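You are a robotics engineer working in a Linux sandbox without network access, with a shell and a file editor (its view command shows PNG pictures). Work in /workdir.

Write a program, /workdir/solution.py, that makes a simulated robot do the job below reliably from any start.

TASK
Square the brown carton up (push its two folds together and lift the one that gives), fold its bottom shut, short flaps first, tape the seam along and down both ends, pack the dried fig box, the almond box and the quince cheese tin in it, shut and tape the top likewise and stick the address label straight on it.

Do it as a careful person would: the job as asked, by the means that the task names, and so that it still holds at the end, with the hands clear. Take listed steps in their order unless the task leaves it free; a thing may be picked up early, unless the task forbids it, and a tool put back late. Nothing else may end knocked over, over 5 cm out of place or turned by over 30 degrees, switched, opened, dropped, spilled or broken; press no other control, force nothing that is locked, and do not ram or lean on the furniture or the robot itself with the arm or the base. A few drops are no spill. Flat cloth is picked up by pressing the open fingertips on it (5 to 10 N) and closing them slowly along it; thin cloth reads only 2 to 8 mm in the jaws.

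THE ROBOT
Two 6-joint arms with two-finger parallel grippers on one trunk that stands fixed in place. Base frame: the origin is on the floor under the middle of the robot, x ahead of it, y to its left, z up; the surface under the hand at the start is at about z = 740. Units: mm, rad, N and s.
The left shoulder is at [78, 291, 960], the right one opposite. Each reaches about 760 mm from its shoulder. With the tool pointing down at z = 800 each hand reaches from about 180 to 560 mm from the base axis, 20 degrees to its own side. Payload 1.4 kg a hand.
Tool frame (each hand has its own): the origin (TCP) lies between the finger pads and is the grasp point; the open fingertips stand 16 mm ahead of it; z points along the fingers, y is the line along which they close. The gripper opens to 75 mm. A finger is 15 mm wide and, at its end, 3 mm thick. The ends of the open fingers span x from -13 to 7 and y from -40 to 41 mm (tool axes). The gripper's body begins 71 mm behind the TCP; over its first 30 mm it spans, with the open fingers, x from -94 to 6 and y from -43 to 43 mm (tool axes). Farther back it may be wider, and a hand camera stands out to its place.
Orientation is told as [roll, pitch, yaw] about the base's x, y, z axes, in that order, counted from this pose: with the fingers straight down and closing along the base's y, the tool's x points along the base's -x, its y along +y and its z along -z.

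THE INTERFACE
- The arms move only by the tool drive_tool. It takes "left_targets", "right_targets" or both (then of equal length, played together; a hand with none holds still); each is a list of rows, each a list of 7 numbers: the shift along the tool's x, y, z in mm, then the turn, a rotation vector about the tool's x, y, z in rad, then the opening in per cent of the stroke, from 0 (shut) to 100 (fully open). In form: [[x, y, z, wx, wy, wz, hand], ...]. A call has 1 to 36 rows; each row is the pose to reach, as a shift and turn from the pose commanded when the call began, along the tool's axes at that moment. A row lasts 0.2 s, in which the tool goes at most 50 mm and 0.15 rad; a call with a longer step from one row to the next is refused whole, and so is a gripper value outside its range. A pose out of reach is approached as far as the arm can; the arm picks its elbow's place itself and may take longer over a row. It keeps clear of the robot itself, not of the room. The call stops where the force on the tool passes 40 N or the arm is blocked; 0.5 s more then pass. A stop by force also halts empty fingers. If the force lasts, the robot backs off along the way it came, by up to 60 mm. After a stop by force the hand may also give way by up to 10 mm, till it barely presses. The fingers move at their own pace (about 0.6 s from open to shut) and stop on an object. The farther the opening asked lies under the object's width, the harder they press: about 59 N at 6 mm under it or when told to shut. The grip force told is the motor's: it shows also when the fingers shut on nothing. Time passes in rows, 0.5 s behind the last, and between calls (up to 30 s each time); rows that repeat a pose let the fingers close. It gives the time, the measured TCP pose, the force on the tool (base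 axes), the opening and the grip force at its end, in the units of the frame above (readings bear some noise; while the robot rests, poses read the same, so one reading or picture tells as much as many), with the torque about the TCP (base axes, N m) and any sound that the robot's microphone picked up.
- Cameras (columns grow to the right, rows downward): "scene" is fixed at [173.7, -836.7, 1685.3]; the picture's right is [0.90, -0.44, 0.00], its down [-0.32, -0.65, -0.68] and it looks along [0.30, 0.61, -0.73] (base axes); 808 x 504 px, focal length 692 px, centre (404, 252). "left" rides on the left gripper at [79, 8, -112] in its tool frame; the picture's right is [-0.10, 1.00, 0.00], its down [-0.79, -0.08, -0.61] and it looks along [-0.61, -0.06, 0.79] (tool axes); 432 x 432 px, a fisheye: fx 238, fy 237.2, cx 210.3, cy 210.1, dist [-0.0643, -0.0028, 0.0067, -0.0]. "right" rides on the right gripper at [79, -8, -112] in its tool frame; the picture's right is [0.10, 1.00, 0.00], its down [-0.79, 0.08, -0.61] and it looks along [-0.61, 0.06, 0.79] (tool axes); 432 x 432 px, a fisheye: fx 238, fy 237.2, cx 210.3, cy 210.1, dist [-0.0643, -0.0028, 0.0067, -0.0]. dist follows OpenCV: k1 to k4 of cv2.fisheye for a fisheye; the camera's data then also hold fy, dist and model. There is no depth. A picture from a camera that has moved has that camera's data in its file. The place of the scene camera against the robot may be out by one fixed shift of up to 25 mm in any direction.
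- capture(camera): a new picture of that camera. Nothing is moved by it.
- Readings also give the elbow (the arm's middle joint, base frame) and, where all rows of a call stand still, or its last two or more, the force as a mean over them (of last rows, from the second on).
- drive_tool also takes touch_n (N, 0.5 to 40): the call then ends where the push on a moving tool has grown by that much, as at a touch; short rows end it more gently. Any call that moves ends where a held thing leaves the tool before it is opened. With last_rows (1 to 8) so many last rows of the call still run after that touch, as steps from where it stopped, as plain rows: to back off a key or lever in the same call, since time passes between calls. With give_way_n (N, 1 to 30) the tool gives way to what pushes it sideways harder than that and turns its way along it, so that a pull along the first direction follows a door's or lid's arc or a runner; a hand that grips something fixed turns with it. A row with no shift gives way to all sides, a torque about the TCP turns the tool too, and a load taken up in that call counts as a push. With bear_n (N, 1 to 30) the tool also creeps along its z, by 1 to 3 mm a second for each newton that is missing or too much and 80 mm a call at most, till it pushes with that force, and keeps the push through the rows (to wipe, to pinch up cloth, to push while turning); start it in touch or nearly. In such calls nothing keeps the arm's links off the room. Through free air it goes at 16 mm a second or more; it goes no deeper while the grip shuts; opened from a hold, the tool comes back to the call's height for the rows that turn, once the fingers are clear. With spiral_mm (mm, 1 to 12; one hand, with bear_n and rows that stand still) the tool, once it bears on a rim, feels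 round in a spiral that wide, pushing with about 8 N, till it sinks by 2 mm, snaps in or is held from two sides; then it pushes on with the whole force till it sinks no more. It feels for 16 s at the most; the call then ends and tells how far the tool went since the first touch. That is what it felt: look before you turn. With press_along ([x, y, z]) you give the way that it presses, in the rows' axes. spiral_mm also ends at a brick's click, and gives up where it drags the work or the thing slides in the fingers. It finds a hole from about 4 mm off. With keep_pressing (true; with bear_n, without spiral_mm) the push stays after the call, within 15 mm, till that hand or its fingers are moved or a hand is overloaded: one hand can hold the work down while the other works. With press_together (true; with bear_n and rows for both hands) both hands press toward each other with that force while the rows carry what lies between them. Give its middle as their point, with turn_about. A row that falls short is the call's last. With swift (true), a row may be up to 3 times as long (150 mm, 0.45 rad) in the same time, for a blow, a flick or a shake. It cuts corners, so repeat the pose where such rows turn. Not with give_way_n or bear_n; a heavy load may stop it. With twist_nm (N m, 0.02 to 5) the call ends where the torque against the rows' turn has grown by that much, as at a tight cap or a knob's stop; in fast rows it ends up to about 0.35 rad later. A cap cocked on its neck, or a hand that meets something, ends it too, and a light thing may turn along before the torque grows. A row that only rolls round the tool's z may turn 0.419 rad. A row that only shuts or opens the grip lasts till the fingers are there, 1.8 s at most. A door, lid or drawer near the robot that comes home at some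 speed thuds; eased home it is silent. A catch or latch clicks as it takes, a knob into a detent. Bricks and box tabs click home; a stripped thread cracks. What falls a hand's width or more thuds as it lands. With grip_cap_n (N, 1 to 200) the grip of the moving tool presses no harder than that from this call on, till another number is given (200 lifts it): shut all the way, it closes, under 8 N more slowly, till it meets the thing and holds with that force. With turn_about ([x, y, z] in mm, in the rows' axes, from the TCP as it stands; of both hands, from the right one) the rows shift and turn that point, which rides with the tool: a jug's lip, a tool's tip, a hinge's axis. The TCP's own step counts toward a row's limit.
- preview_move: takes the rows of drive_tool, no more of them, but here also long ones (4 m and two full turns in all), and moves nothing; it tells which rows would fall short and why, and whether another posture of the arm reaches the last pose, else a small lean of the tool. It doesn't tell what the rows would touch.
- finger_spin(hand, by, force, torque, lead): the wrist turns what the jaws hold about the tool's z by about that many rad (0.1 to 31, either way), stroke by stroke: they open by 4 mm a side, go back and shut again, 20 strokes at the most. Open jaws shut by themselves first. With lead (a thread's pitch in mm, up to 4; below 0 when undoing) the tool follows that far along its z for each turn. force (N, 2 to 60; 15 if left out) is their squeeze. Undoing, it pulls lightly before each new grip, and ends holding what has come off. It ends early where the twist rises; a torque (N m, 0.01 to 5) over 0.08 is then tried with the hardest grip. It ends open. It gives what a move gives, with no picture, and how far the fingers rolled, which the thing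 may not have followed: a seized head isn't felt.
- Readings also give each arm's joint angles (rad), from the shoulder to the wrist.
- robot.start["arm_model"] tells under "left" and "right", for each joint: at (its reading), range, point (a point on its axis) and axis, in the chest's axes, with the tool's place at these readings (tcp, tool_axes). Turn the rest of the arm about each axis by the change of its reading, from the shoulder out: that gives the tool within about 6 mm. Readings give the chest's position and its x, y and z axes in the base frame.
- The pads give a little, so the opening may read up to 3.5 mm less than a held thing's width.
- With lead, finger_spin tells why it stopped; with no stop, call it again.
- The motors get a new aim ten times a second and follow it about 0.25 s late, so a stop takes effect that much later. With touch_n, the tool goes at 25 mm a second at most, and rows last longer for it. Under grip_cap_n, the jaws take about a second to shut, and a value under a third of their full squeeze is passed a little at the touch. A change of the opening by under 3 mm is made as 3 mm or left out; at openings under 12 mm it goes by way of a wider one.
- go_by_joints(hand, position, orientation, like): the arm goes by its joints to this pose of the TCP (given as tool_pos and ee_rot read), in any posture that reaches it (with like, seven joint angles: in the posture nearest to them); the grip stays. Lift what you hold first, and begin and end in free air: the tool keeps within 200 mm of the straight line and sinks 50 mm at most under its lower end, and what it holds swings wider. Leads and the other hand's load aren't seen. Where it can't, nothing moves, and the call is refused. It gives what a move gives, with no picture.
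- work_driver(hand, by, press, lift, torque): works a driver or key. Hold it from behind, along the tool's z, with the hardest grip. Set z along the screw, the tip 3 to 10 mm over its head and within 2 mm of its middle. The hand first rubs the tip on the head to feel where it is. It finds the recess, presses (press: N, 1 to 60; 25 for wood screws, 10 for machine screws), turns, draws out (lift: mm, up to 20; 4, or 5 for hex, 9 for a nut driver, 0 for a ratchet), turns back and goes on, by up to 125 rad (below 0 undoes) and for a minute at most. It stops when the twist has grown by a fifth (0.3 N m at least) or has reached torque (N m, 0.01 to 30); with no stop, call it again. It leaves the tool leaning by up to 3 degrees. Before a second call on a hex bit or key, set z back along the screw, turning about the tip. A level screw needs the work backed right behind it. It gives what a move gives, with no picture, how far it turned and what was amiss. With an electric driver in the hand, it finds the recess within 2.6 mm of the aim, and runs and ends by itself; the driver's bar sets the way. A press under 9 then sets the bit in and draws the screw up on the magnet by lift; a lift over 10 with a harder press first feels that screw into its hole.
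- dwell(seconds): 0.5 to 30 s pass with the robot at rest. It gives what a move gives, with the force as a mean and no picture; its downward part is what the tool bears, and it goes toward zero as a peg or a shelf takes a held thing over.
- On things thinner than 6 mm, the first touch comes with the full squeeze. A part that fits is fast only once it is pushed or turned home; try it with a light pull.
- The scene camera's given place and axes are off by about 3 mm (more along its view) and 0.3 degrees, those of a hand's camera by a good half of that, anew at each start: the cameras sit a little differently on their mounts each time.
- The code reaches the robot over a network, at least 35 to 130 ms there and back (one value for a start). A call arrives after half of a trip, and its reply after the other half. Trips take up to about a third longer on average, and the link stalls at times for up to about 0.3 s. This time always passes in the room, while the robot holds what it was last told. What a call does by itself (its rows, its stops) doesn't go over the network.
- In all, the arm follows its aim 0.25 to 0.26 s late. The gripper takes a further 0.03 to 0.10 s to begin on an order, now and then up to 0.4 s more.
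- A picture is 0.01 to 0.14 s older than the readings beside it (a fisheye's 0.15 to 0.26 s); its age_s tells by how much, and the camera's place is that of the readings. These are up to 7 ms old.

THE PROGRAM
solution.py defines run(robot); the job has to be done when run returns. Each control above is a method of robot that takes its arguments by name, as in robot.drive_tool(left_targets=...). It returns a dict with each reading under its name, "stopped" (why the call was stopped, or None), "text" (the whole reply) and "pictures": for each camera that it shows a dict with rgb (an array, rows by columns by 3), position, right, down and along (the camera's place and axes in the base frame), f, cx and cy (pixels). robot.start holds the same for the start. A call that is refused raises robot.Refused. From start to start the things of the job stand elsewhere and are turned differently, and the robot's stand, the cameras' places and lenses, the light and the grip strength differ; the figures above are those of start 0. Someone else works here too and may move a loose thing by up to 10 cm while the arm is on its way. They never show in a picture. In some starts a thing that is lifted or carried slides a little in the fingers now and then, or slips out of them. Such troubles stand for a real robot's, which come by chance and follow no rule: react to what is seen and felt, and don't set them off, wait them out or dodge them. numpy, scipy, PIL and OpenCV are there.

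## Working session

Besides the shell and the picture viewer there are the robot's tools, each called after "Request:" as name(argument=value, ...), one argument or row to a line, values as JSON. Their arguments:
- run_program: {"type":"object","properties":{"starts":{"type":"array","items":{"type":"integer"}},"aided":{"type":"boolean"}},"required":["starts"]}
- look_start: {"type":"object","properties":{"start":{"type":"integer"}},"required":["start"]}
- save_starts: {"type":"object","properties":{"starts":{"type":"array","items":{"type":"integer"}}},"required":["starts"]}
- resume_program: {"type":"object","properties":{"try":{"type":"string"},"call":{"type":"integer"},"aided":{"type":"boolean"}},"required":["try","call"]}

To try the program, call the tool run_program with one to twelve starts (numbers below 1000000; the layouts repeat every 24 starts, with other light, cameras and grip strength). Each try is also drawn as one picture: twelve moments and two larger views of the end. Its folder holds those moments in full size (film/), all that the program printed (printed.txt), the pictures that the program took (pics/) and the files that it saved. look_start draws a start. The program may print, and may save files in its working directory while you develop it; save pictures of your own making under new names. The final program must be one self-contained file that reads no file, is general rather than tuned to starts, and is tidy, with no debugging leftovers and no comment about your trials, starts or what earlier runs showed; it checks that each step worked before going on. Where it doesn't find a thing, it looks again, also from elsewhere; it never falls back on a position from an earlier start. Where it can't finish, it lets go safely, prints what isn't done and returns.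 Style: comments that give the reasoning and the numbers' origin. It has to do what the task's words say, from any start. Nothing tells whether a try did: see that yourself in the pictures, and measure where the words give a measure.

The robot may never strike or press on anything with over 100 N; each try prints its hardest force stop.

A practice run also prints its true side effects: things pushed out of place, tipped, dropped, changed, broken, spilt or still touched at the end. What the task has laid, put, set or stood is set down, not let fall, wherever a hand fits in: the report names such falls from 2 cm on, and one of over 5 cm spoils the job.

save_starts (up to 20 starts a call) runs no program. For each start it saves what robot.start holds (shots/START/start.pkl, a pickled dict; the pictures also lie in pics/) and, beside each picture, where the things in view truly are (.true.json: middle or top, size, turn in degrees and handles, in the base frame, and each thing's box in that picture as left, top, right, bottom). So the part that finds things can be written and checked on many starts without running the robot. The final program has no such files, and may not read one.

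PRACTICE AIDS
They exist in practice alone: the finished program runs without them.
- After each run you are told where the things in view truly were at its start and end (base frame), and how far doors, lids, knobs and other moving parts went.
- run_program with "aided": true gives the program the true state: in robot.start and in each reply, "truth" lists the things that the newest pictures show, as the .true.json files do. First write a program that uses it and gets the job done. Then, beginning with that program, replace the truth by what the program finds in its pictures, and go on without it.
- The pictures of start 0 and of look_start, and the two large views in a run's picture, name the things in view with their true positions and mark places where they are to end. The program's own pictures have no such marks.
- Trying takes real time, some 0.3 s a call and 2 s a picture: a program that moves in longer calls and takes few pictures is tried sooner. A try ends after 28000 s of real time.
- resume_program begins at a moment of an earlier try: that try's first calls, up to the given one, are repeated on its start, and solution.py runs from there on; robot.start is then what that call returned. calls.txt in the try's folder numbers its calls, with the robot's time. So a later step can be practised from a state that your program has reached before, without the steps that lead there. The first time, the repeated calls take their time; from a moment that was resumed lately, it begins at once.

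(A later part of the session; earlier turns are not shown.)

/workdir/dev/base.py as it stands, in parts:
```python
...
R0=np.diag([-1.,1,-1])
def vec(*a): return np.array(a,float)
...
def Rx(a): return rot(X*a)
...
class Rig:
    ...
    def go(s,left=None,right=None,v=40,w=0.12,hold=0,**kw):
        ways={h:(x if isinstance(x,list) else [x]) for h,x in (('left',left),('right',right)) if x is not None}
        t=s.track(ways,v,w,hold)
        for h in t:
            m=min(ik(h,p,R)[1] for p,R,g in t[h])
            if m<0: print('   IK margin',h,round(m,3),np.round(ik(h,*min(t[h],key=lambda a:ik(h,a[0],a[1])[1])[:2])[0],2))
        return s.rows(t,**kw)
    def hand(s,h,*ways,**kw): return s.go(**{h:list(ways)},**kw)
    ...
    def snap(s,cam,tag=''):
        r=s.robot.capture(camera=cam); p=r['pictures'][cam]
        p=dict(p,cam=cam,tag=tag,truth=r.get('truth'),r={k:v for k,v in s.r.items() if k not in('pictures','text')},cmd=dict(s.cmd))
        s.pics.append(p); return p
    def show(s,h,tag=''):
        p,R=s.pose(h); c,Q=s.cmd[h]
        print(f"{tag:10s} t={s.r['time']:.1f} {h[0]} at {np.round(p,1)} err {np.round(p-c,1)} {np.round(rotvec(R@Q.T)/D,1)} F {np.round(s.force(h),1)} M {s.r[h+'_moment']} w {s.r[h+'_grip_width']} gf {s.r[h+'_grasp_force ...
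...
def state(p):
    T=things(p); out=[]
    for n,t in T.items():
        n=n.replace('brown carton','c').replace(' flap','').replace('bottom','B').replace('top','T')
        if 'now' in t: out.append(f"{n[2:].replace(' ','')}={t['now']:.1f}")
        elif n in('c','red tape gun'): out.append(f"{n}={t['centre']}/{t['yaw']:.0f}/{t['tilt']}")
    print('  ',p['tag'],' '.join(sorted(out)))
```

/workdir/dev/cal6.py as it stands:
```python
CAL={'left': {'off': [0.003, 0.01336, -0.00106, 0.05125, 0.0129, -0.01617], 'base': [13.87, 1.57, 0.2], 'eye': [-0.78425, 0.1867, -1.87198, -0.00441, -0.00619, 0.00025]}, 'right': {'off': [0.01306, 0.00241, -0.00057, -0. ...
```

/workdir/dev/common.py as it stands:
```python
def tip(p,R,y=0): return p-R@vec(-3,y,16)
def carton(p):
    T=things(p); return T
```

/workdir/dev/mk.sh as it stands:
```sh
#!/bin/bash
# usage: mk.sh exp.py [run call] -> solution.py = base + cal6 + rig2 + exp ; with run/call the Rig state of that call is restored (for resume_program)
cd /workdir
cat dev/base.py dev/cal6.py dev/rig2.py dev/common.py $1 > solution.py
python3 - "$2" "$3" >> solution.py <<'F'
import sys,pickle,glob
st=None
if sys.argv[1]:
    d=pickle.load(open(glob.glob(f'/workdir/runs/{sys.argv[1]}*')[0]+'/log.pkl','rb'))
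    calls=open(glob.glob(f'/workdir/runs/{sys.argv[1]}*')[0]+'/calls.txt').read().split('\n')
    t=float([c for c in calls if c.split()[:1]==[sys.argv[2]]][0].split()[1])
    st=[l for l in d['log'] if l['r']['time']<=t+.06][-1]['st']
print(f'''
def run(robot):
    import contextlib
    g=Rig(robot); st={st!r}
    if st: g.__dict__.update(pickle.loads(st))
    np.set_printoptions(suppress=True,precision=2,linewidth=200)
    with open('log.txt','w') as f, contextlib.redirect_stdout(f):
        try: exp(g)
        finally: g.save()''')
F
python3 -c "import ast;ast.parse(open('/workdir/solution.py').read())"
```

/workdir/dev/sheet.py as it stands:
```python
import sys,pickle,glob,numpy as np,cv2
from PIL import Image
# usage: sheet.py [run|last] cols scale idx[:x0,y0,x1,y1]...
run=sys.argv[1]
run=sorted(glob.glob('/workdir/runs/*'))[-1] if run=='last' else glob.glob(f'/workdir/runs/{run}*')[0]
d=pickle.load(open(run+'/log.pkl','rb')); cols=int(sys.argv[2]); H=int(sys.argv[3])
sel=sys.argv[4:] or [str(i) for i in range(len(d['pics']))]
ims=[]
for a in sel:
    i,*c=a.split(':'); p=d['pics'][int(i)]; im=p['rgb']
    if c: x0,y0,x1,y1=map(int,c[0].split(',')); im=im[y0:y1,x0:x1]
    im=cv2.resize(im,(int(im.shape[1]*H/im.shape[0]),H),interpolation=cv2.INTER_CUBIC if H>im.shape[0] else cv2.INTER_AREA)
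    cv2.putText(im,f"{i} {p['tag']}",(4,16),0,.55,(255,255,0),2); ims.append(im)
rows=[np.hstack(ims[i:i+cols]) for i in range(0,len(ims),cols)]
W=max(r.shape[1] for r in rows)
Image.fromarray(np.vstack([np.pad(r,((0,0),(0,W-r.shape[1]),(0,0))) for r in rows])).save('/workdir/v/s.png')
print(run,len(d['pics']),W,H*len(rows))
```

Request:
run_program(
  starts=[6],
  aided=true,
)

```text
start 6: the program ran to its end; ended at 31 s after 25 calls; force stops 0; side effects: parcel is still touched; parcel left is still touched; parcel back is still touched; picture: runs/009_start6/film.png
truly, at the start (base frame, mm): dried fig box middle [353.0, 113.0, 758.0], turned -84.0 degrees; brown carton inside top [440.0, -55.0, 818.0], turned -90.0 degrees; almond box middle [417.0, 288.0, 757.0], turned -80.0 degrees; quince cheese tin middle [385.0, -385.0, 762.0], turned -90.0 degrees; address label middle [595.0, 200.0, 815.0], turned -90.0 degrees; brown carton back bottom flap middle [396.0, -205.0, 751.0], turned to 0.0 degrees (shut 90.0, open 0.0); brown carton right bottom flap middle [400.0, -235.0, 744.0], turned to -0.0 degrees (shut 90.0, open 0.0); brown carton back wall middle [490.0, -205.0, 751.0], turned to 178.0 degrees (shut 90.0, open 0.0); brown carton front bottom flap middle [396.0, -55.0, 742.0], turned to 0.0 degrees (shut 90.0, open 0.0); brown carton right wall middle [490.0, -235.0, 744.0], turned to 2.0 degrees (shut 90.0, open 0.0); brown carton left bottom flap middle [400.0, -25.0, 748.0], turned to 0.0 degrees (shut 90.0, open 0.0); brown carton left wall middle [490.0, -25.0, 748.0], turned to 2.0 degrees (shut 90.0, open 0.0); brown carton back top flap middle [584.0, -205.0, 751.0], turned to 0.0 degrees (shut 90.0, open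 0.0); brown carton right top flap middle [580.0, -235.0, 744.0], turned to -0.0 degrees (shut 90.0, open 0.0); label feeder middle [621.0, 200.0, 777.0], turned -90.0 degrees; brown carton front top flap middle [584.0, -55.0, 742.0], turned to 0.0 degrees (shut 90.0, open 0.0)
truly, at the end (base frame, mm): brown carton middle [457.0, -48.0, 755.0], turned -93.0 degrees; dried fig box middle [353.0, 113.0, 758.0], turned -84.0 degrees; brown carton inside top [408.0, -36.0, 831.0], turned -93.0 degrees; almond box middle [417.0, 288.0, 757.0], turned -80.0 degrees; quince cheese tin middle [385.0, -385.0, 762.0], turned -90.0 degrees; address label middle [595.0, 200.0, 815.0], turned -90.0 degrees; brown carton right wall middle [448.0, -226.0, 781.0], turned to 2.0 degrees (shut 90.0, open 0.0); brown carton left wall middle [458.0, -17.0, 758.0], turned to 2.0 degrees (shut 90.0, open 0.0); brown carton back wall middle [449.0, -195.0, 784.0], turned to 178.0 degrees (shut 90.0, open 0.0); brown carton right bottom flap middle [358.0, -221.0, 781.0], turned to -0.0 degrees (shut 90.0, open 0.0); brown carton left bottom flap middle [368.0, -13.0, 758.0], turned to 0.0 degrees (shut 90.0, open 0.0); brown carton right top flap middle [537.0, -231.0, 781.0], turned to -0.0 degrees (shut 90.0, open 0.0); brown carton left top flap middle [548.0, -22.0, 758.0], turned to 0.0 degrees (shut 90.0, open 0.0); brown carton back bottom flap middle [355.0, -191.0, 784.0], turned to 0.0 degrees (shut 90.0, open 0.0); brown carton back top flap middle [543.0, -200.0, 784.0], turned to 0.0 degrees (shut 90.0, open 0.0); brown carton front bottom flap middle [363.0, -43.0, 755.0], turned to 0.0 degrees (shut 90.0, open 0.0)
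truly, parts that move: brown carton back bottom flap turns from 90 (shut) to 0 (open) degrees: 0 at the start, 0 to 0 on the way, 0 at the end; brown carton right bottom flap turns from 90 (shut) to 0 (open) degrees: -0 at the start, -0 to -0 on the way, -0 at the end; brown carton back wall turns from 90 (shut) to 0 (open) degrees: 178 at the start, 178 to 178 on the way, 178 at the end; brown carton front bottom flap turns from 90 (shut) to 0 (open) degrees: 0 at the start, 0 to 0 on the way, 0 at the end; brown carton right wall turns from 90 (shut) to 0 (open) degrees: 2 at the start, 2 to 2 on the way, 2 at the end; brown carton left bottom flap turns from 90 (shut) to 0 (open) degrees: 0 at the start, 0 to 0 on the way, 0 at the end; brown carton left wall turns from 90 (shut) to 0 (open) degrees: 2 at the start, 2 to 2 on the way, 2 at the end; brown carton back top flap turns from 90 (shut) to 0 (open) degrees: 0 at the start, 0 to 0 on the way, 0 at the end
```

```bash
cd /workdir; dev/L
```

```text
drag     t=7 r at [ 407. -122.  771.] err [14.6  2.6 10.8] [ 0.5 -3.1  0.2] F [7.7 3.2 3. ] w 75.0
    backB=0.0 backT=0.0 backwall=178.0 frontB=0.0 frontT=-0.0 leftB=0.0 leftwall=2.0 red tape gun=[514.0, -466.0, 769.0]/10/0 rightB=-0.0 rightT=-0.0 rightwall=2.0
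[ 453. -123.    0.] [ 0.05  1.   -0.  ]
         t=16 l at [461.  67. 755.] err [1.4 0.  1.7] [-0.3 -0.3 -0.2] F [-5.9  1.8  2. ] w 0.0
         t=16 r at [ 441. -308.  758.] err [ 0.6 -1.7  0.7] [-0.3 -0.1  0. ] F [-4.5 -1.5  0.1] w 0.0
   in backB=0.0 backT=0.0 backwall=178.0 c=[456.0, -49.0, 742.0]/-93/0 frontB=0.0 leftB=0.0 leftT=0.0 leftwall=2.0 rightB=-0.0 rightT=-0.0 rightwall=2.0
8        t=18 r at [ 442. -305.  758.] err [1.4 1.4 0.1] [ 0.1 -0.1  0.2] F [-5.6 -8.7  0.9] w 0.0
         t=18 l at [461.  64. 755.] err [ 1.2 -3.2  1.7] [-0.4 -0.3 -0.1] F [-3.7  9.1  3. ] w 0.0
   8 backB=0.0 backT=0.0 backwall=178.0 c=[456.0, -49.0, 742.0]/-93/0 frontB=0.0 leftB=0.0 leftT=0.0 leftwall=2.0 rightB=-0.0 rightT=-0.0 rightwall=2.0
8        t=21 r at [ 442. -304.  777.] err [ 0.7  2.7 -3.4] [ 0.4 -0.3  0.2] F [-0.6 -7.6 -2.7] w 0.0
         t=21 l at [461.  64. 755.] err [ 1.3 -3.3  1.7] [-0.4 -0.3 -0.1] F [-3.4  9.1  3. ] w 0.0
   8 backB=0.0 backT=0.0 backwall=178.0 c=[456.0, -49.0, 748.0]/-93/3 frontB=0.0 leftB=0.0 leftT=0.0 leftwall=2.0 rightB=-0.0 rightT=-0.0 rightwall=2.0
14       t=23 r at [ 442. -302.  781.] err [1.5 4.5 0.1] [ 0.7 -0.2  0.2] F [  1.3 -13.7  -1.4] w 0.0
         t=23 l at [461.  61. 755.] err [ 1.1 -5.5  2.5] [-0.6 -0.4 -0.2] F [-1.8 13.7  2.6] w 0.0
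   14 backB=0.0 backT=0.0 backwall=178.0 c=[456.0, -49.0, 749.0]/-93/4 frontB=0.0 leftB=0.0 leftT=0.0 leftwall=2.0 rightB=-0.0 rightT=-0.0 rightwall=2.0
20       t=26 r at [ 443. -300.  782.] err [2.3 6.2 1.6] [ 0.9 -0.2  0.3] F [ -2.4 -19.3  -0.3] w 0.0
         t=26 l at [460.  59. 756.] err [ 1.  -7.5  3.1] [-0.9 -0.4 -0.4] F [-5.1 20.3  3.5] w 0.0
   20 backB=0.0 backT=0.0 backwall=178.0 c=[457.0, -49.0, 749.0]/-93/4 frontB=0.0 leftB=0.0 leftT=0.0 leftwall=2.0 rightB=-0.0 rightT=-0.0 rightwall=2.0
25       t=28 r at [ 443. -299.  783.] err [2.6 7.6 2.2] [ 1.2 -0.3  0.5] F [  0.3 -24.2   0. ] w 0.0
         t=28 l at [461.  58. 756.] err [ 1.2 -9.2  3.3] [-1.2 -0.6 -0.5] F [-3.3 24.2  2.8] w 0.0
   25 backB=0.0 backT=0.0 backwall=178.0 c=[457.0, -49.0, 749.0]/-93/4 frontB=0.0 leftB=0.0 leftT=0.0 leftwall=2.0 rightB=-0.0 rightT=-0.0 rightwall=2.0
25       t=30 r at [ 442. -296.  804.] err [ 1.6 10.   3.1] [ 1.2 -0.3  0.6] F [ -0.6 -22.8   0.2] w 0.0
         t=30 l at [461.  58. 756.] err [ 1.2 -9.2  3.3] [-1.2 -0.6 -0.5] F [-2.6 23.7  2.3] w 0.0
   25 backB=0.0 backT=0.0 backwall=178.0 c=[457.0, -48.0, 755.0]/-93/7 frontB=0.0 leftB=0.0 leftT=0.0 leftwall=2.0 rightB=-0.0 rightT=-0.0 rightwall=2.0
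```

```bash
cd /workdir
cat > dev/e5.py <<'E'
def exp(g):
    c=vec(490,-130,0); P=lambda x,y,z: c+vec(x,y,z); u=Y
    RL=Rx(12*D)@R0; RR=Rx(30*D)@R0; gap=25
    tl=lambda p: tip(p,RL,-39)
    tr=lambda p: tip(p,RR,-gap/2-2)
    g.go(left=(vec(420,100,930),R0,100),right=(vec(440,-280,930),R0,gap/.75))
    g.go(left=(tl(P(-75,42,790)),RL),right=(tr(P(0,-195,800)),RR))
    g.go(left=(tl(P(-75,42,750)),RL),right=(tr(P(0,-195,741)),RR),v=8); g.show('left'); g.snap('left','on')
    g.hand('left',(None,None,None,-2*Z),(tl(P(-75,27,750)),RL),(tl(P(-75,27,743)),RL),v=2); g.show('left'); g.snap('left','slot')
    g.hand('left',(tl(P(-75,31,743)),RL,None,-8*Z),v=2); g.show('left'); g.snap('left','slot')
    g.hand('right',(tr(P(0,-175,741)),RR),v=3); g.show('right')
    for z,F in ((750,4),(758,4),(766,4),(776,4),(790,4)):
        g.hand('right',(tr(P(0,-175,z)),RR,None,u*F),v=2,hold=3); g.show('right'); g.show('left'); state(g.snap('left',str(z)))
    g.snap('right'); g.snap('scene')
E
dev/mk.sh dev/e5.py
```

```text
(no output)
```

Request:
run_program(
  starts=[6],
  aided=true,
)

```text
start 6: the program ran to its end; ended at 26 s after 21 calls; force stops 0; side effects: parcel left bottom is still touched; picture: runs/010_start6/film.png
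truly, at the start (base frame, mm): dried fig box middle [353.0, 113.0, 758.0], turned -84.0 degrees; brown carton inside top [440.0, -55.0, 818.0], turned -90.0 degrees; almond box middle [417.0, 288.0, 757.0], turned -80.0 degrees; quince cheese tin middle [385.0, -385.0, 762.0], turned -90.0 degrees; address label middle [595.0, 200.0, 815.0], turned -90.0 degrees; brown carton back bottom flap middle [396.0, -205.0, 751.0], turned to 0.0 degrees (shut 90.0, open 0.0); brown carton right bottom flap middle [400.0, -235.0, 744.0], turned to -0.0 degrees (shut 90.0, open 0.0); brown carton back wall middle [490.0, -205.0, 751.0], turned to 178.0 degrees (shut 90.0, open 0.0); brown carton front bottom flap middle [396.0, -55.0, 742.0], turned to 0.0 degrees (shut 90.0, open 0.0); brown carton right wall middle [490.0, -235.0, 744.0], turned to 2.0 degrees (shut 90.0, open 0.0); brown carton left bottom flap middle [400.0, -25.0, 748.0], turned to 0.0 degrees (shut 90.0, open 0.0); brown carton left wall middle [490.0, -25.0, 748.0], turned to 2.0 degrees (shut 90.0, open 0.0); brown carton back top flap middle [584.0, -205.0, 751.0], turned to 0.0 degrees (shut 90.0, open 0.0); brown carton right top flap middle [580.0, -235.0, 744.0], turned to -0.0 degrees (shut 90.0, open 0.0); label feeder middle [621.0, 200.0, 777.0], turned -90.0 degrees; brown carton front top flap middle [584.0, -55.0, 742.0], turned to 0.0 degrees (shut 90.0, open 0.0)
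truly, at the end (base frame, mm): dried fig box middle [353.0, 113.0, 758.0], turned -84.0 degrees; brown carton inside top [439.0, -55.0, 818.0], turned -89.0 degrees; almond box middle [417.0, 288.0, 757.0], turned -80.0 degrees; quince cheese tin middle [385.0, -385.0, 762.0], turned -90.0 degrees; address label middle [595.0, 200.0, 815.0], turned -90.0 degrees; brown carton front bottom flap middle [395.0, -56.0, 742.0], turned to -0.0 degrees (shut 90.0, open 0.0); brown carton left bottom flap middle [398.0, -26.0, 748.0], turned to 0.4 degrees (shut 90.0, open 0.0); brown carton right wall middle [492.0, -235.0, 744.0], turned to 2.0 degrees (shut 90.0, open 0.0); brown carton left wall middle [488.0, -25.0, 748.0], turned to 2.0 degrees (shut 90.0, open 0.0); brown carton back wall middle [491.0, -205.0, 751.0], turned to 178.0 degrees (shut 90.0, open 0.0); brown carton right bottom flap middle [402.0, -236.0, 745.0], turned to 1.3 degrees (shut 90.0, open 0.0); brown carton back bottom flap middle [397.0, -206.0, 752.0], turned to -1.3 degrees (shut 90.0, open 0.0); brown carton right top flap middle [582.0, -233.0, 744.0], turned to -0.0 degrees (shut 90.0, open 0.0); brown carton back top flap middle [585.0, -203.0, 751.0], turned to 0.0 degrees (shut 90.0, open 0.0); brown carton left top flap middle [578.0, -23.0, 748.0], turned to 0.0 degrees (shut 90.0, open 0.0); brown carton front top flap middle [582.0, -53.0, 742.0], turned to 0.0 degrees (shut 90.0, open 0.0)
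truly, parts that move: brown carton back bottom flap turns from 90 (shut) to 0 (open) degrees: 0 at the start, -1.3 to 0 on the way, -1.3 at the end; brown carton right bottom flap turns from 90 (shut) to 0 (open) degrees: -0 at the start, -0 to 1.6 on the way, 1.3 at the end; brown carton back wall turns from 90 (shut) to 0 (open) degrees: 178 at the start, 178 to 178 on the way, 178 at the end; brown carton front bottom flap turns from 90 (shut) to 0 (open) degrees: 0 at the start, 0 to 1.9 on the way, -0 at the end; brown carton right wall turns from 90 (shut) to 0 (open) degrees: 2 at the start, 2 to 2 on the way, 2 at the end; brown carton left bottom flap turns from 90 (shut) to 0 (open) degrees: 0 at the start, -1.4 to 0.4 on the way, 0.4 at the end; brown carton left wall turns from 90 (shut) to 0 (open) degrees: 2 at the start, 2 to 2 on the way, 2 at the end; brown carton back top flap turns from 90 (shut) to 0 (open) degrees: 0 at the start, 0 to 0 on the way, 0 at the end
```

```bash
cd /workdir; dev/L; python3 dev/sheet.py last 5 300 0:90,90,330,330 1:90,90,330,330 2:90,90,330,330 7:90,90,330,330 8
```

```text
   IK margin left -0.241 [0.76 1.36 0.23 1.61 1.7  0.79]
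   IK margin left -0.241 [0.8  1.41 0.23 1.58 1.71 0.83]
         t=6 l at [418. -61. 777.] err [ 6.2 -8.   3.1] [-5.8 -5.9  0. ] F [-3.3  4.8  1.4] w 75.0
   IK margin left -0.246 [0.82 1.5  0.24 1.49 1.7  0.85]
         t=10 l at [409. -55. 768.] err [-3.4 13.3  1.4] [-3.6 -3.8  0.9] F [1.7 1.8 3.2] w 75.0
   IK margin left -0.25 [0.81 1.51 0.24 1.48 1.7  0.85]
         t=11 l at [420. -70. 783.] err [ 7.5 -6.2 16. ] [-7.8 -6.6 -1.3] F [-5.9  7.3 14.8] w 74.5
         t=13 r at [ 488. -306.  764.] err [ 1.3 -5.3  1.8] [-0.4 -0.4 -0.3] F [ 7.5 -3.5  0.2] w 25.4
         t=16 r at [ 488. -304.  764.] err [ 0.9 -3.8 -6.7] [-0.2 -0.2 -0.2] F [ 3.  -6.1 -3.4] w 25.9
         t=16 l at [410. -60. 769.] err [-1.6  4.   2.4] [-5.4 -4.  -1.1] F [-12.   14.   14.3] w 74.4
   750 backB=0.0 backT=0.0 backwall=178.0 frontB=-0.0 leftB=0.4 leftT=0.0 leftwall=2.0 red tape gun=[514.0, -466.0, 769.0]/10/0 rightB=-0.0 rightT=-0.0 rightwall=2.0
         t=18 r at [ 488. -304.  765.] err [  1.3  -3.5 -14.2] [-0.7 -0.3 -0. ] F [ 5.  -6.9 -6.1] w 25.9
         t=18 l at [410. -60. 769.] err [-1.6  3.9  2.4] [-5.4 -3.8 -1.1] F [-11.5  13.4  14. ] w 74.4
   758 backB=0.0 backT=0.0 backwall=178.0 frontB=0.3 leftB=0.2 leftT=0.0 leftwall=2.0 red tape gun=[514.0, -466.0, 769.0]/10/0 rightB=0.2 rightT=-0.0 rightwall=2.0
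         t=20 r at [ 489. -304.  766.] err [  1.8  -3.4 -21.4] [-0.7 -0.5  0. ] F [ 2.9 -5.2 -7.7] w 25.9
         t=20 l at [410. -60. 769.] err [-1.5  4.   2.5] [-5.5 -3.8 -1.1] F [-10.9  12.8  13.9] w 74.4
   766 backB=-0.4 backT=0.0 backwall=178.0 frontB=0.9 leftB=-0.4 leftT=0.0 leftwall=2.0 red tape gun=[514.0, -466.0, 769.0]/10/0 rightB=0.8 rightT=-0.0 rightwall=2.0
         t=22 r at [ 491. -305.  771.] err [  3.7  -4.2 -26.4] [-1.2 -1.   0.2] F [ 3.2 -5.2 -9.2] w 25.9
         t=22 l at [411. -60. 769.] err [-0.8  3.9  2.6] [-5.5 -3.8 -1.1] F [-9.8 12.  13.4] w 74.6
   776 backB=-1.2 backT=0.0 backwall=178.0 frontB=1.9 leftB=-1.4 leftT=0.0 leftwall=2.0 red tape gun=[514.0, -466.0, 769.0]/10/0 rightB=1.6 rightT=-0.0 rightwall=2.0
         t=25 r at [ 484. -279.  812.] err [-3.5 21.8  0.7] [3.2 1.4 0.4] F [ 1.5 -0.4 -2.2] w 25.3
         t=25 l at [411. -60. 769.] err [-0.5  4.   2.2] [-5.5 -4.  -0.8] F [-9.2 10.9 12.9] w 74.7
   790 backB=-1.3 backT=0.0 backwall=178.0 frontB=-0.0 frontT=0.0 leftB=0.4 leftT=0.0 leftwall=2.0 rightB=1.3 rightT=-0.0 rightwall=2.0
/workdir/runs/010_start6 10 1500 300
```

View /workdir/v/s.png

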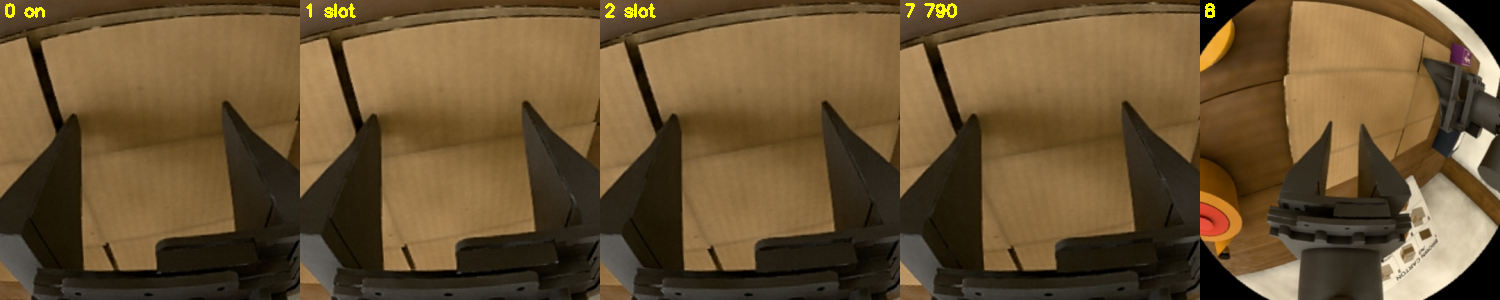

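```bash
cd /workdir; ls dev runs; cat dev/base.py
```

```text
dev:
L
base.py
cal6.py
calfit.py
common.py
e1.py
e2.py
e3.py
e4.py
e5.py
errfit.py
mk.sh
rig2.py
sheet.py

runs:
003_start0
004_start12
005_start20
006_start6
007_start6
008_start6
009_start6
010_start6
import numpy as np, cv2, pickle, time
from scipy.spatial.transform import Rotation
X,Y,Z=np.eye(3)
R0=np.diag([-1.,1,-1])
def vec(*a): return np.array(a,float)
def unit(v): return np.asarray(v,float)/np.linalg.norm(v)
def rot(v): return cv2.Rodrigues(np.asarray(v,float).reshape(3))[0]
def rotvec(R): return Rotation.from_matrix(R).as_rotvec()
def Rx(a): return rot(X*a)
def Ry(a): return rot(Y*a)
def Rz(a): return rot(Z*a)
def from_rpy(e): return Rz(e[2])@Ry(e[1])@Rx(e[0])@R0
def to_rpy(R): return Rotation.from_matrix(R@R0).as_euler('xyz')
def axes(z,x=None,y=None):
    z=unit(z)
    if x is None: x=np.cross(y,z)
    x=unit(x-z*np.dot(x,z))
    return np.column_stack([x,np.cross(z,x),z])
D=np.pi/180
SIDE={'left':1,'right':-1}
LIM=np.array([[-2.58309,3.01942],[-1.53589,2.05949],[0.03491,3.05433],[-1.53589,1.53589],[0.03491,3.10669],[-2.05949,2.05949]])
UP,FORE,FOFF,W1,W2,TOFF=264.,252.4,0.2395,74.,166.,44.2
def fk(h,q,full=False):
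    s=SIDE[h]
    A=Rz(-s*q[0]); b=vec(60,300*s,960)
    p1=b+A@vec(20,0,0)
    p2=p1+A@Ry(q[1])@vec(0,0,UP)
    p3=p2+A@Ry(q[1]+q[2]-FOFF)@vec(0,0,FORE)
    B=A@Ry(q[1]+q[2]+q[3])
    p4=p3+B@vec(0,0,W1)
    C=B@Rx(-s*(q[4]-np.pi/2))
    R=C@Rz(-s*q[5])
    p=p4+R@vec(TOFF,0,W2)
    if full: return p,R,[b,p1,p2,p3,p4,p4],[-s*Z,A@Y,A@Y,A@Y,-s*B@X,-s*C@Z]
    return p,R
def ik(h,p,R):
    s=SIDE[h]
    w=p-R@vec(TOFF,0,W2)-vec(60,300*s,960)
    az=np.arctan2(w[1],w[0]); A=Rz(az)
    z=A.T@R[:,2]
    t=np.arcsin(np.clip(-z[1],-1,1)); phi=np.arctan2(z[0],z[2])
    if phi<-np.pi/2+0.0: phi+=2*np.pi
    r=np.hypot(w[0],w[1])-20-W1*np.sin(phi); hh=w[2]-W1*np.cos(phi)
    d=np.hypot(r,hh)
    c=(d*d-UP*UP-FORE*FORE)/(2*UP*FORE)
    over=max(0,d-UP-FORE)
    e=np.arccos(np.clip(c,-1,1))
    q2=np.arctan2(r,hh)-np.arctan2(FORE*np.sin(e),UP+FORE*np.cos(e))
    q3=e+FOFF
    M=(A@Ry(phi)@Rx(t)).T@R
    q=vec(-s*az,q2,q3,phi-q2-q3,np.pi/2-s*t,-s*np.arctan2(M[1,0],M[0,0]))
    m=min((q-LIM[:,0]).min(),(LIM[:,1]-q).min(),e-0.25-over/100)
    return q,m
def jac(h,q):
    p,R,P,A=fk(h,q,True)
    return np.array([np.r_[np.cross(a,p-o)/1000,a] for o,a in zip(P,A)]).T
def joints(r,h): return np.delete(np.array(r[h+'_joint angles']),2)
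class Rig:
    def __init__(s,robot):
        s.robot=robot; s.r=robot.start; s.log=[]; s.pics=[]
        s.cmd={h:s.pose(h) for h in SIDE}
        s.grip={h:100. if s.r[h+'_grip_width']>72 else (0. if s.r[h+'_grasp_force']>5 else s.r[h+'_grip_width']/.75) for h in SIDE}
    def pose(s,h): return vec(*s.r[h+'_tool_pos']),from_rpy(s.r[h+'_ee_rot'])
    def force(s,h): return vec(*s.r.get(h+'_mean force',s.r[h+'_wrist_force']))
    def note(s,r,what):
        s.r=r
        s.log.append(dict(what=what,cmd={h:s.cmd[h] for h in SIDE},r={k:v for k,v in r.items() if k!='pictures'}))
    def rows(s,tracks,**kw):
        n=max(len(t) for t in tracks.values())
        tracks={h:list(t)+[t[-1]]*(n-len(t)) for h,t in tracks.items()}
        for a in range(0,n,36):
            args={}
            for h,t in tracks.items():
                p0,Q=s.cmd[h]
                args[h+'_targets']=[[*map(float,Q.T@(p-p0)),*map(float,rotvec(Q.T@R)),float(g)] for p,R,g in t[a:a+36]]
            r=s.robot.drive_tool(**args,**kw)
            for h,t in tracks.items():
                p,R,g=t[a:a+36][-1]; s.cmd[h]=(p,R); s.grip[h]=g
            s.note(r,'drive')
            extra=[k for k in r if k not in KNOWN and not k.startswith(('left','right'))]+[k for k in r if 'short' in k]
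            for k in extra: print('   >>',k,':',r[k])
            if r['stopped']:
                print('   STOP',r['stopped'])
                for h in tracks: s.cmd[h]=s.pose(h)
                return False
        return True
    def track(s,ways,v=40,w=0.12,hold=0):
        """ways: hand -> list of (p,R[,g]); equal length"""
        out={h:[] for h in ways}
        cur={h:(*s.cmd[h],s.grip[h]) for h in ways}
        for i in range(max(len(x) for x in ways.values())):
            nxt={}
            for h,x in ways.items():
                t=x[min(i,len(x)-1)]
                nxt[h]=(cur[h][0] if t[0] is None else np.array(t[0],float),cur[h][1] if t[1] is None else t[1],t[2] if len(t)>2 else cur[h][2])
            n=1
            for h in ways:
                n=max(n,int(np.ceil(np.linalg.norm(nxt[h][0]-cur[h][0])/v)),int(np.ceil(np.linalg.norm(rotvec(cur[h][1].T@nxt[h][1]))/w)))
            for h in ways:
                a,b=cur[h],nxt[h]; rv=rotvec(a[1].T@b[1])
                out[h]+=[(a[0]+(b[0]-a[0])*k/n,a[1]@rot(rv*k/n),b[2]) for k in range(1,n+1)]
            cur=nxt
        for h in ways: out[h]+=[out[h][-1]]*hold
        return out
    def go(s,left=None,right=None,v=40,w=0.12,hold=0,**kw):
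        ways={h:(x if isinstance(x,list) else [x]) for h,x in (('left',left),('right',right)) if x is not None}
        t=s.track(ways,v,w,hold)
        for h in t:
            m=min(ik(h,p,R)[1] for p,R,g in t[h])
            if m<0: print('   IK margin',h,round(m,3),np.round(ik(h,*min(t[h],key=lambda a:ik(h,a[0],a[1])[1])[:2])[0],2))
        return s.rows(t,**kw)
    def hand(s,h,*ways,**kw): return s.go(**{h:list(ways)},**kw)
    def setgrip(s,h,g,**kw): return s.rows({h:[(*s.cmd[h],g)]},**kw)
    def joint(s,h,p,R):
        q=ik(h,p,R)[0]
        r=s.robot.go_by_joints(hand=h,position=list(map(float,p)),orientation=list(map(float,to_rpy(R))),like=list(map(float,np.insert(q,2,0))))
        s.cmd[h]=(np.array(p,float),R); s.note(r,'joint')
        if r['stopped']: print('   STOP',r['stopped'])
    def wait(s,t): s.note(s.robot.dwell(seconds=t),'dwell')
    def snap(s,cam,tag=''):
        r=s.robot.capture(camera=cam); p=r['pictures'][cam]
        p=dict(p,cam=cam,tag=tag,truth=r.get('truth'),r={k:v for k,v in s.r.items() if k not in('pictures','text')},cmd=dict(s.cmd))
        s.pics.append(p); return p
    def show(s,h,tag=''):
        p,R=s.pose(h); c,Q=s.cmd[h]
        print(f"{tag:10s} t={s.r['time']:.1f} {h[0]} at {np.round(p,1)} err {np.round(p-c,1)} {np.round(rotvec(R@Q.T)/D,1)} F {np.round(s.force(h),1)} M {s.r[h+'_moment']} w {s.r[h+'_grip_width']} gf {s.r[h+'_grasp_force']}")
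    def save(s): pickle.dump(dict(log=s.log,pics=s.pics),open('log.pkl','wb'))
KNOWN={'stopped','text','time','chest position','chest axes','pictures','truth'}
def things(p): 
    t=p['truth']
    if isinstance(t,dict): t=t.get('things',t)
    return {x['name']:x for x in t}
def project(c,P):
    M=np.array([c['right'],c['down'],c['along']]); v=(np.atleast_2d(P)-c['position'])@M.T
    if 'dist' not in c: return v[:,:2]/v[:,2:]*c['f']+[c['cx'],c['cy']]
    r=np.hypot(v[:,0],v[:,1]); t=np.arctan2(r,v[:,2]); k=c['dist']; t2=t*t
    td=t*(1+t2*(k[0]+t2*(k[1]+t2*(k[2]+t2*k[3]))))
    return v[:,:2]*(td/np.maximum(r,1e-9))[:,None]*[c['f'],c['fy']]+[c['cx'],c['cy']]
def rays(c,uv):
    M=np.array([c['right'],c['down'],c['along']]); a=(np.atleast_2d(uv)-vec(c['cx'],c['cy']))/[c['f'],c.get('fy',c['f'])]
    if 'dist' not in c: v=np.c_[a,np.ones(len(a))]
    else:
        td=np.hypot(*a.T); t=td.copy(); k=c['dist']
        for _ in range(12):
            t2=t*t; t=td/(1+t2*(k[0]+t2*(k[1]+t2*(k[2]+t2*k[3]))))
        v=np.c_[a*(np.sin(t)/np.maximum(td,1e-9))[:,None],np.cos(t)]
    v=v@M
    return v/np.linalg.norm(v,axis=1)[:,None]
def onplane(c,uv,z):
    d=rays(c,uv); return c['position']+d*((z-c['position'][2])/d[:,2])[:,None]
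def ortho(c,x0,x1,y0,y1,z,res=1.):
    """view from above: up = +x, left = +y"""
    xs=np.arange(x1,x0,-res); ys=np.arange(y1,y0,-res)
    P=np.stack([*np.meshgrid(xs,ys,indexing='ij'),np.full((len(xs),len(ys)),z)],-1)
    uv=project(c,P.reshape(-1,3)).reshape(len(xs),len(ys),2).astype(np.float32)
    return cv2.remap(c['rgb'],uv[...,0],uv[...,1],cv2.INTER_CUBIC)
def state(p):
    T=things(p); out=[]
    for n,t in T.items():
        n=n.replace('brown carton','c').replace(' flap','').replace('bottom','B').replace('top','T')
        if 'now' in t: out.append(f"{n[2:].replace(' ','')}={t['now']:.1f}")
        elif n in('c','red tape gun'): out.append(f"{n}={t['centre']}/{t['yaw']:.0f}/{t['tilt']}")
    print('  ',p['tag'],' '.join(sorted(out)))
```

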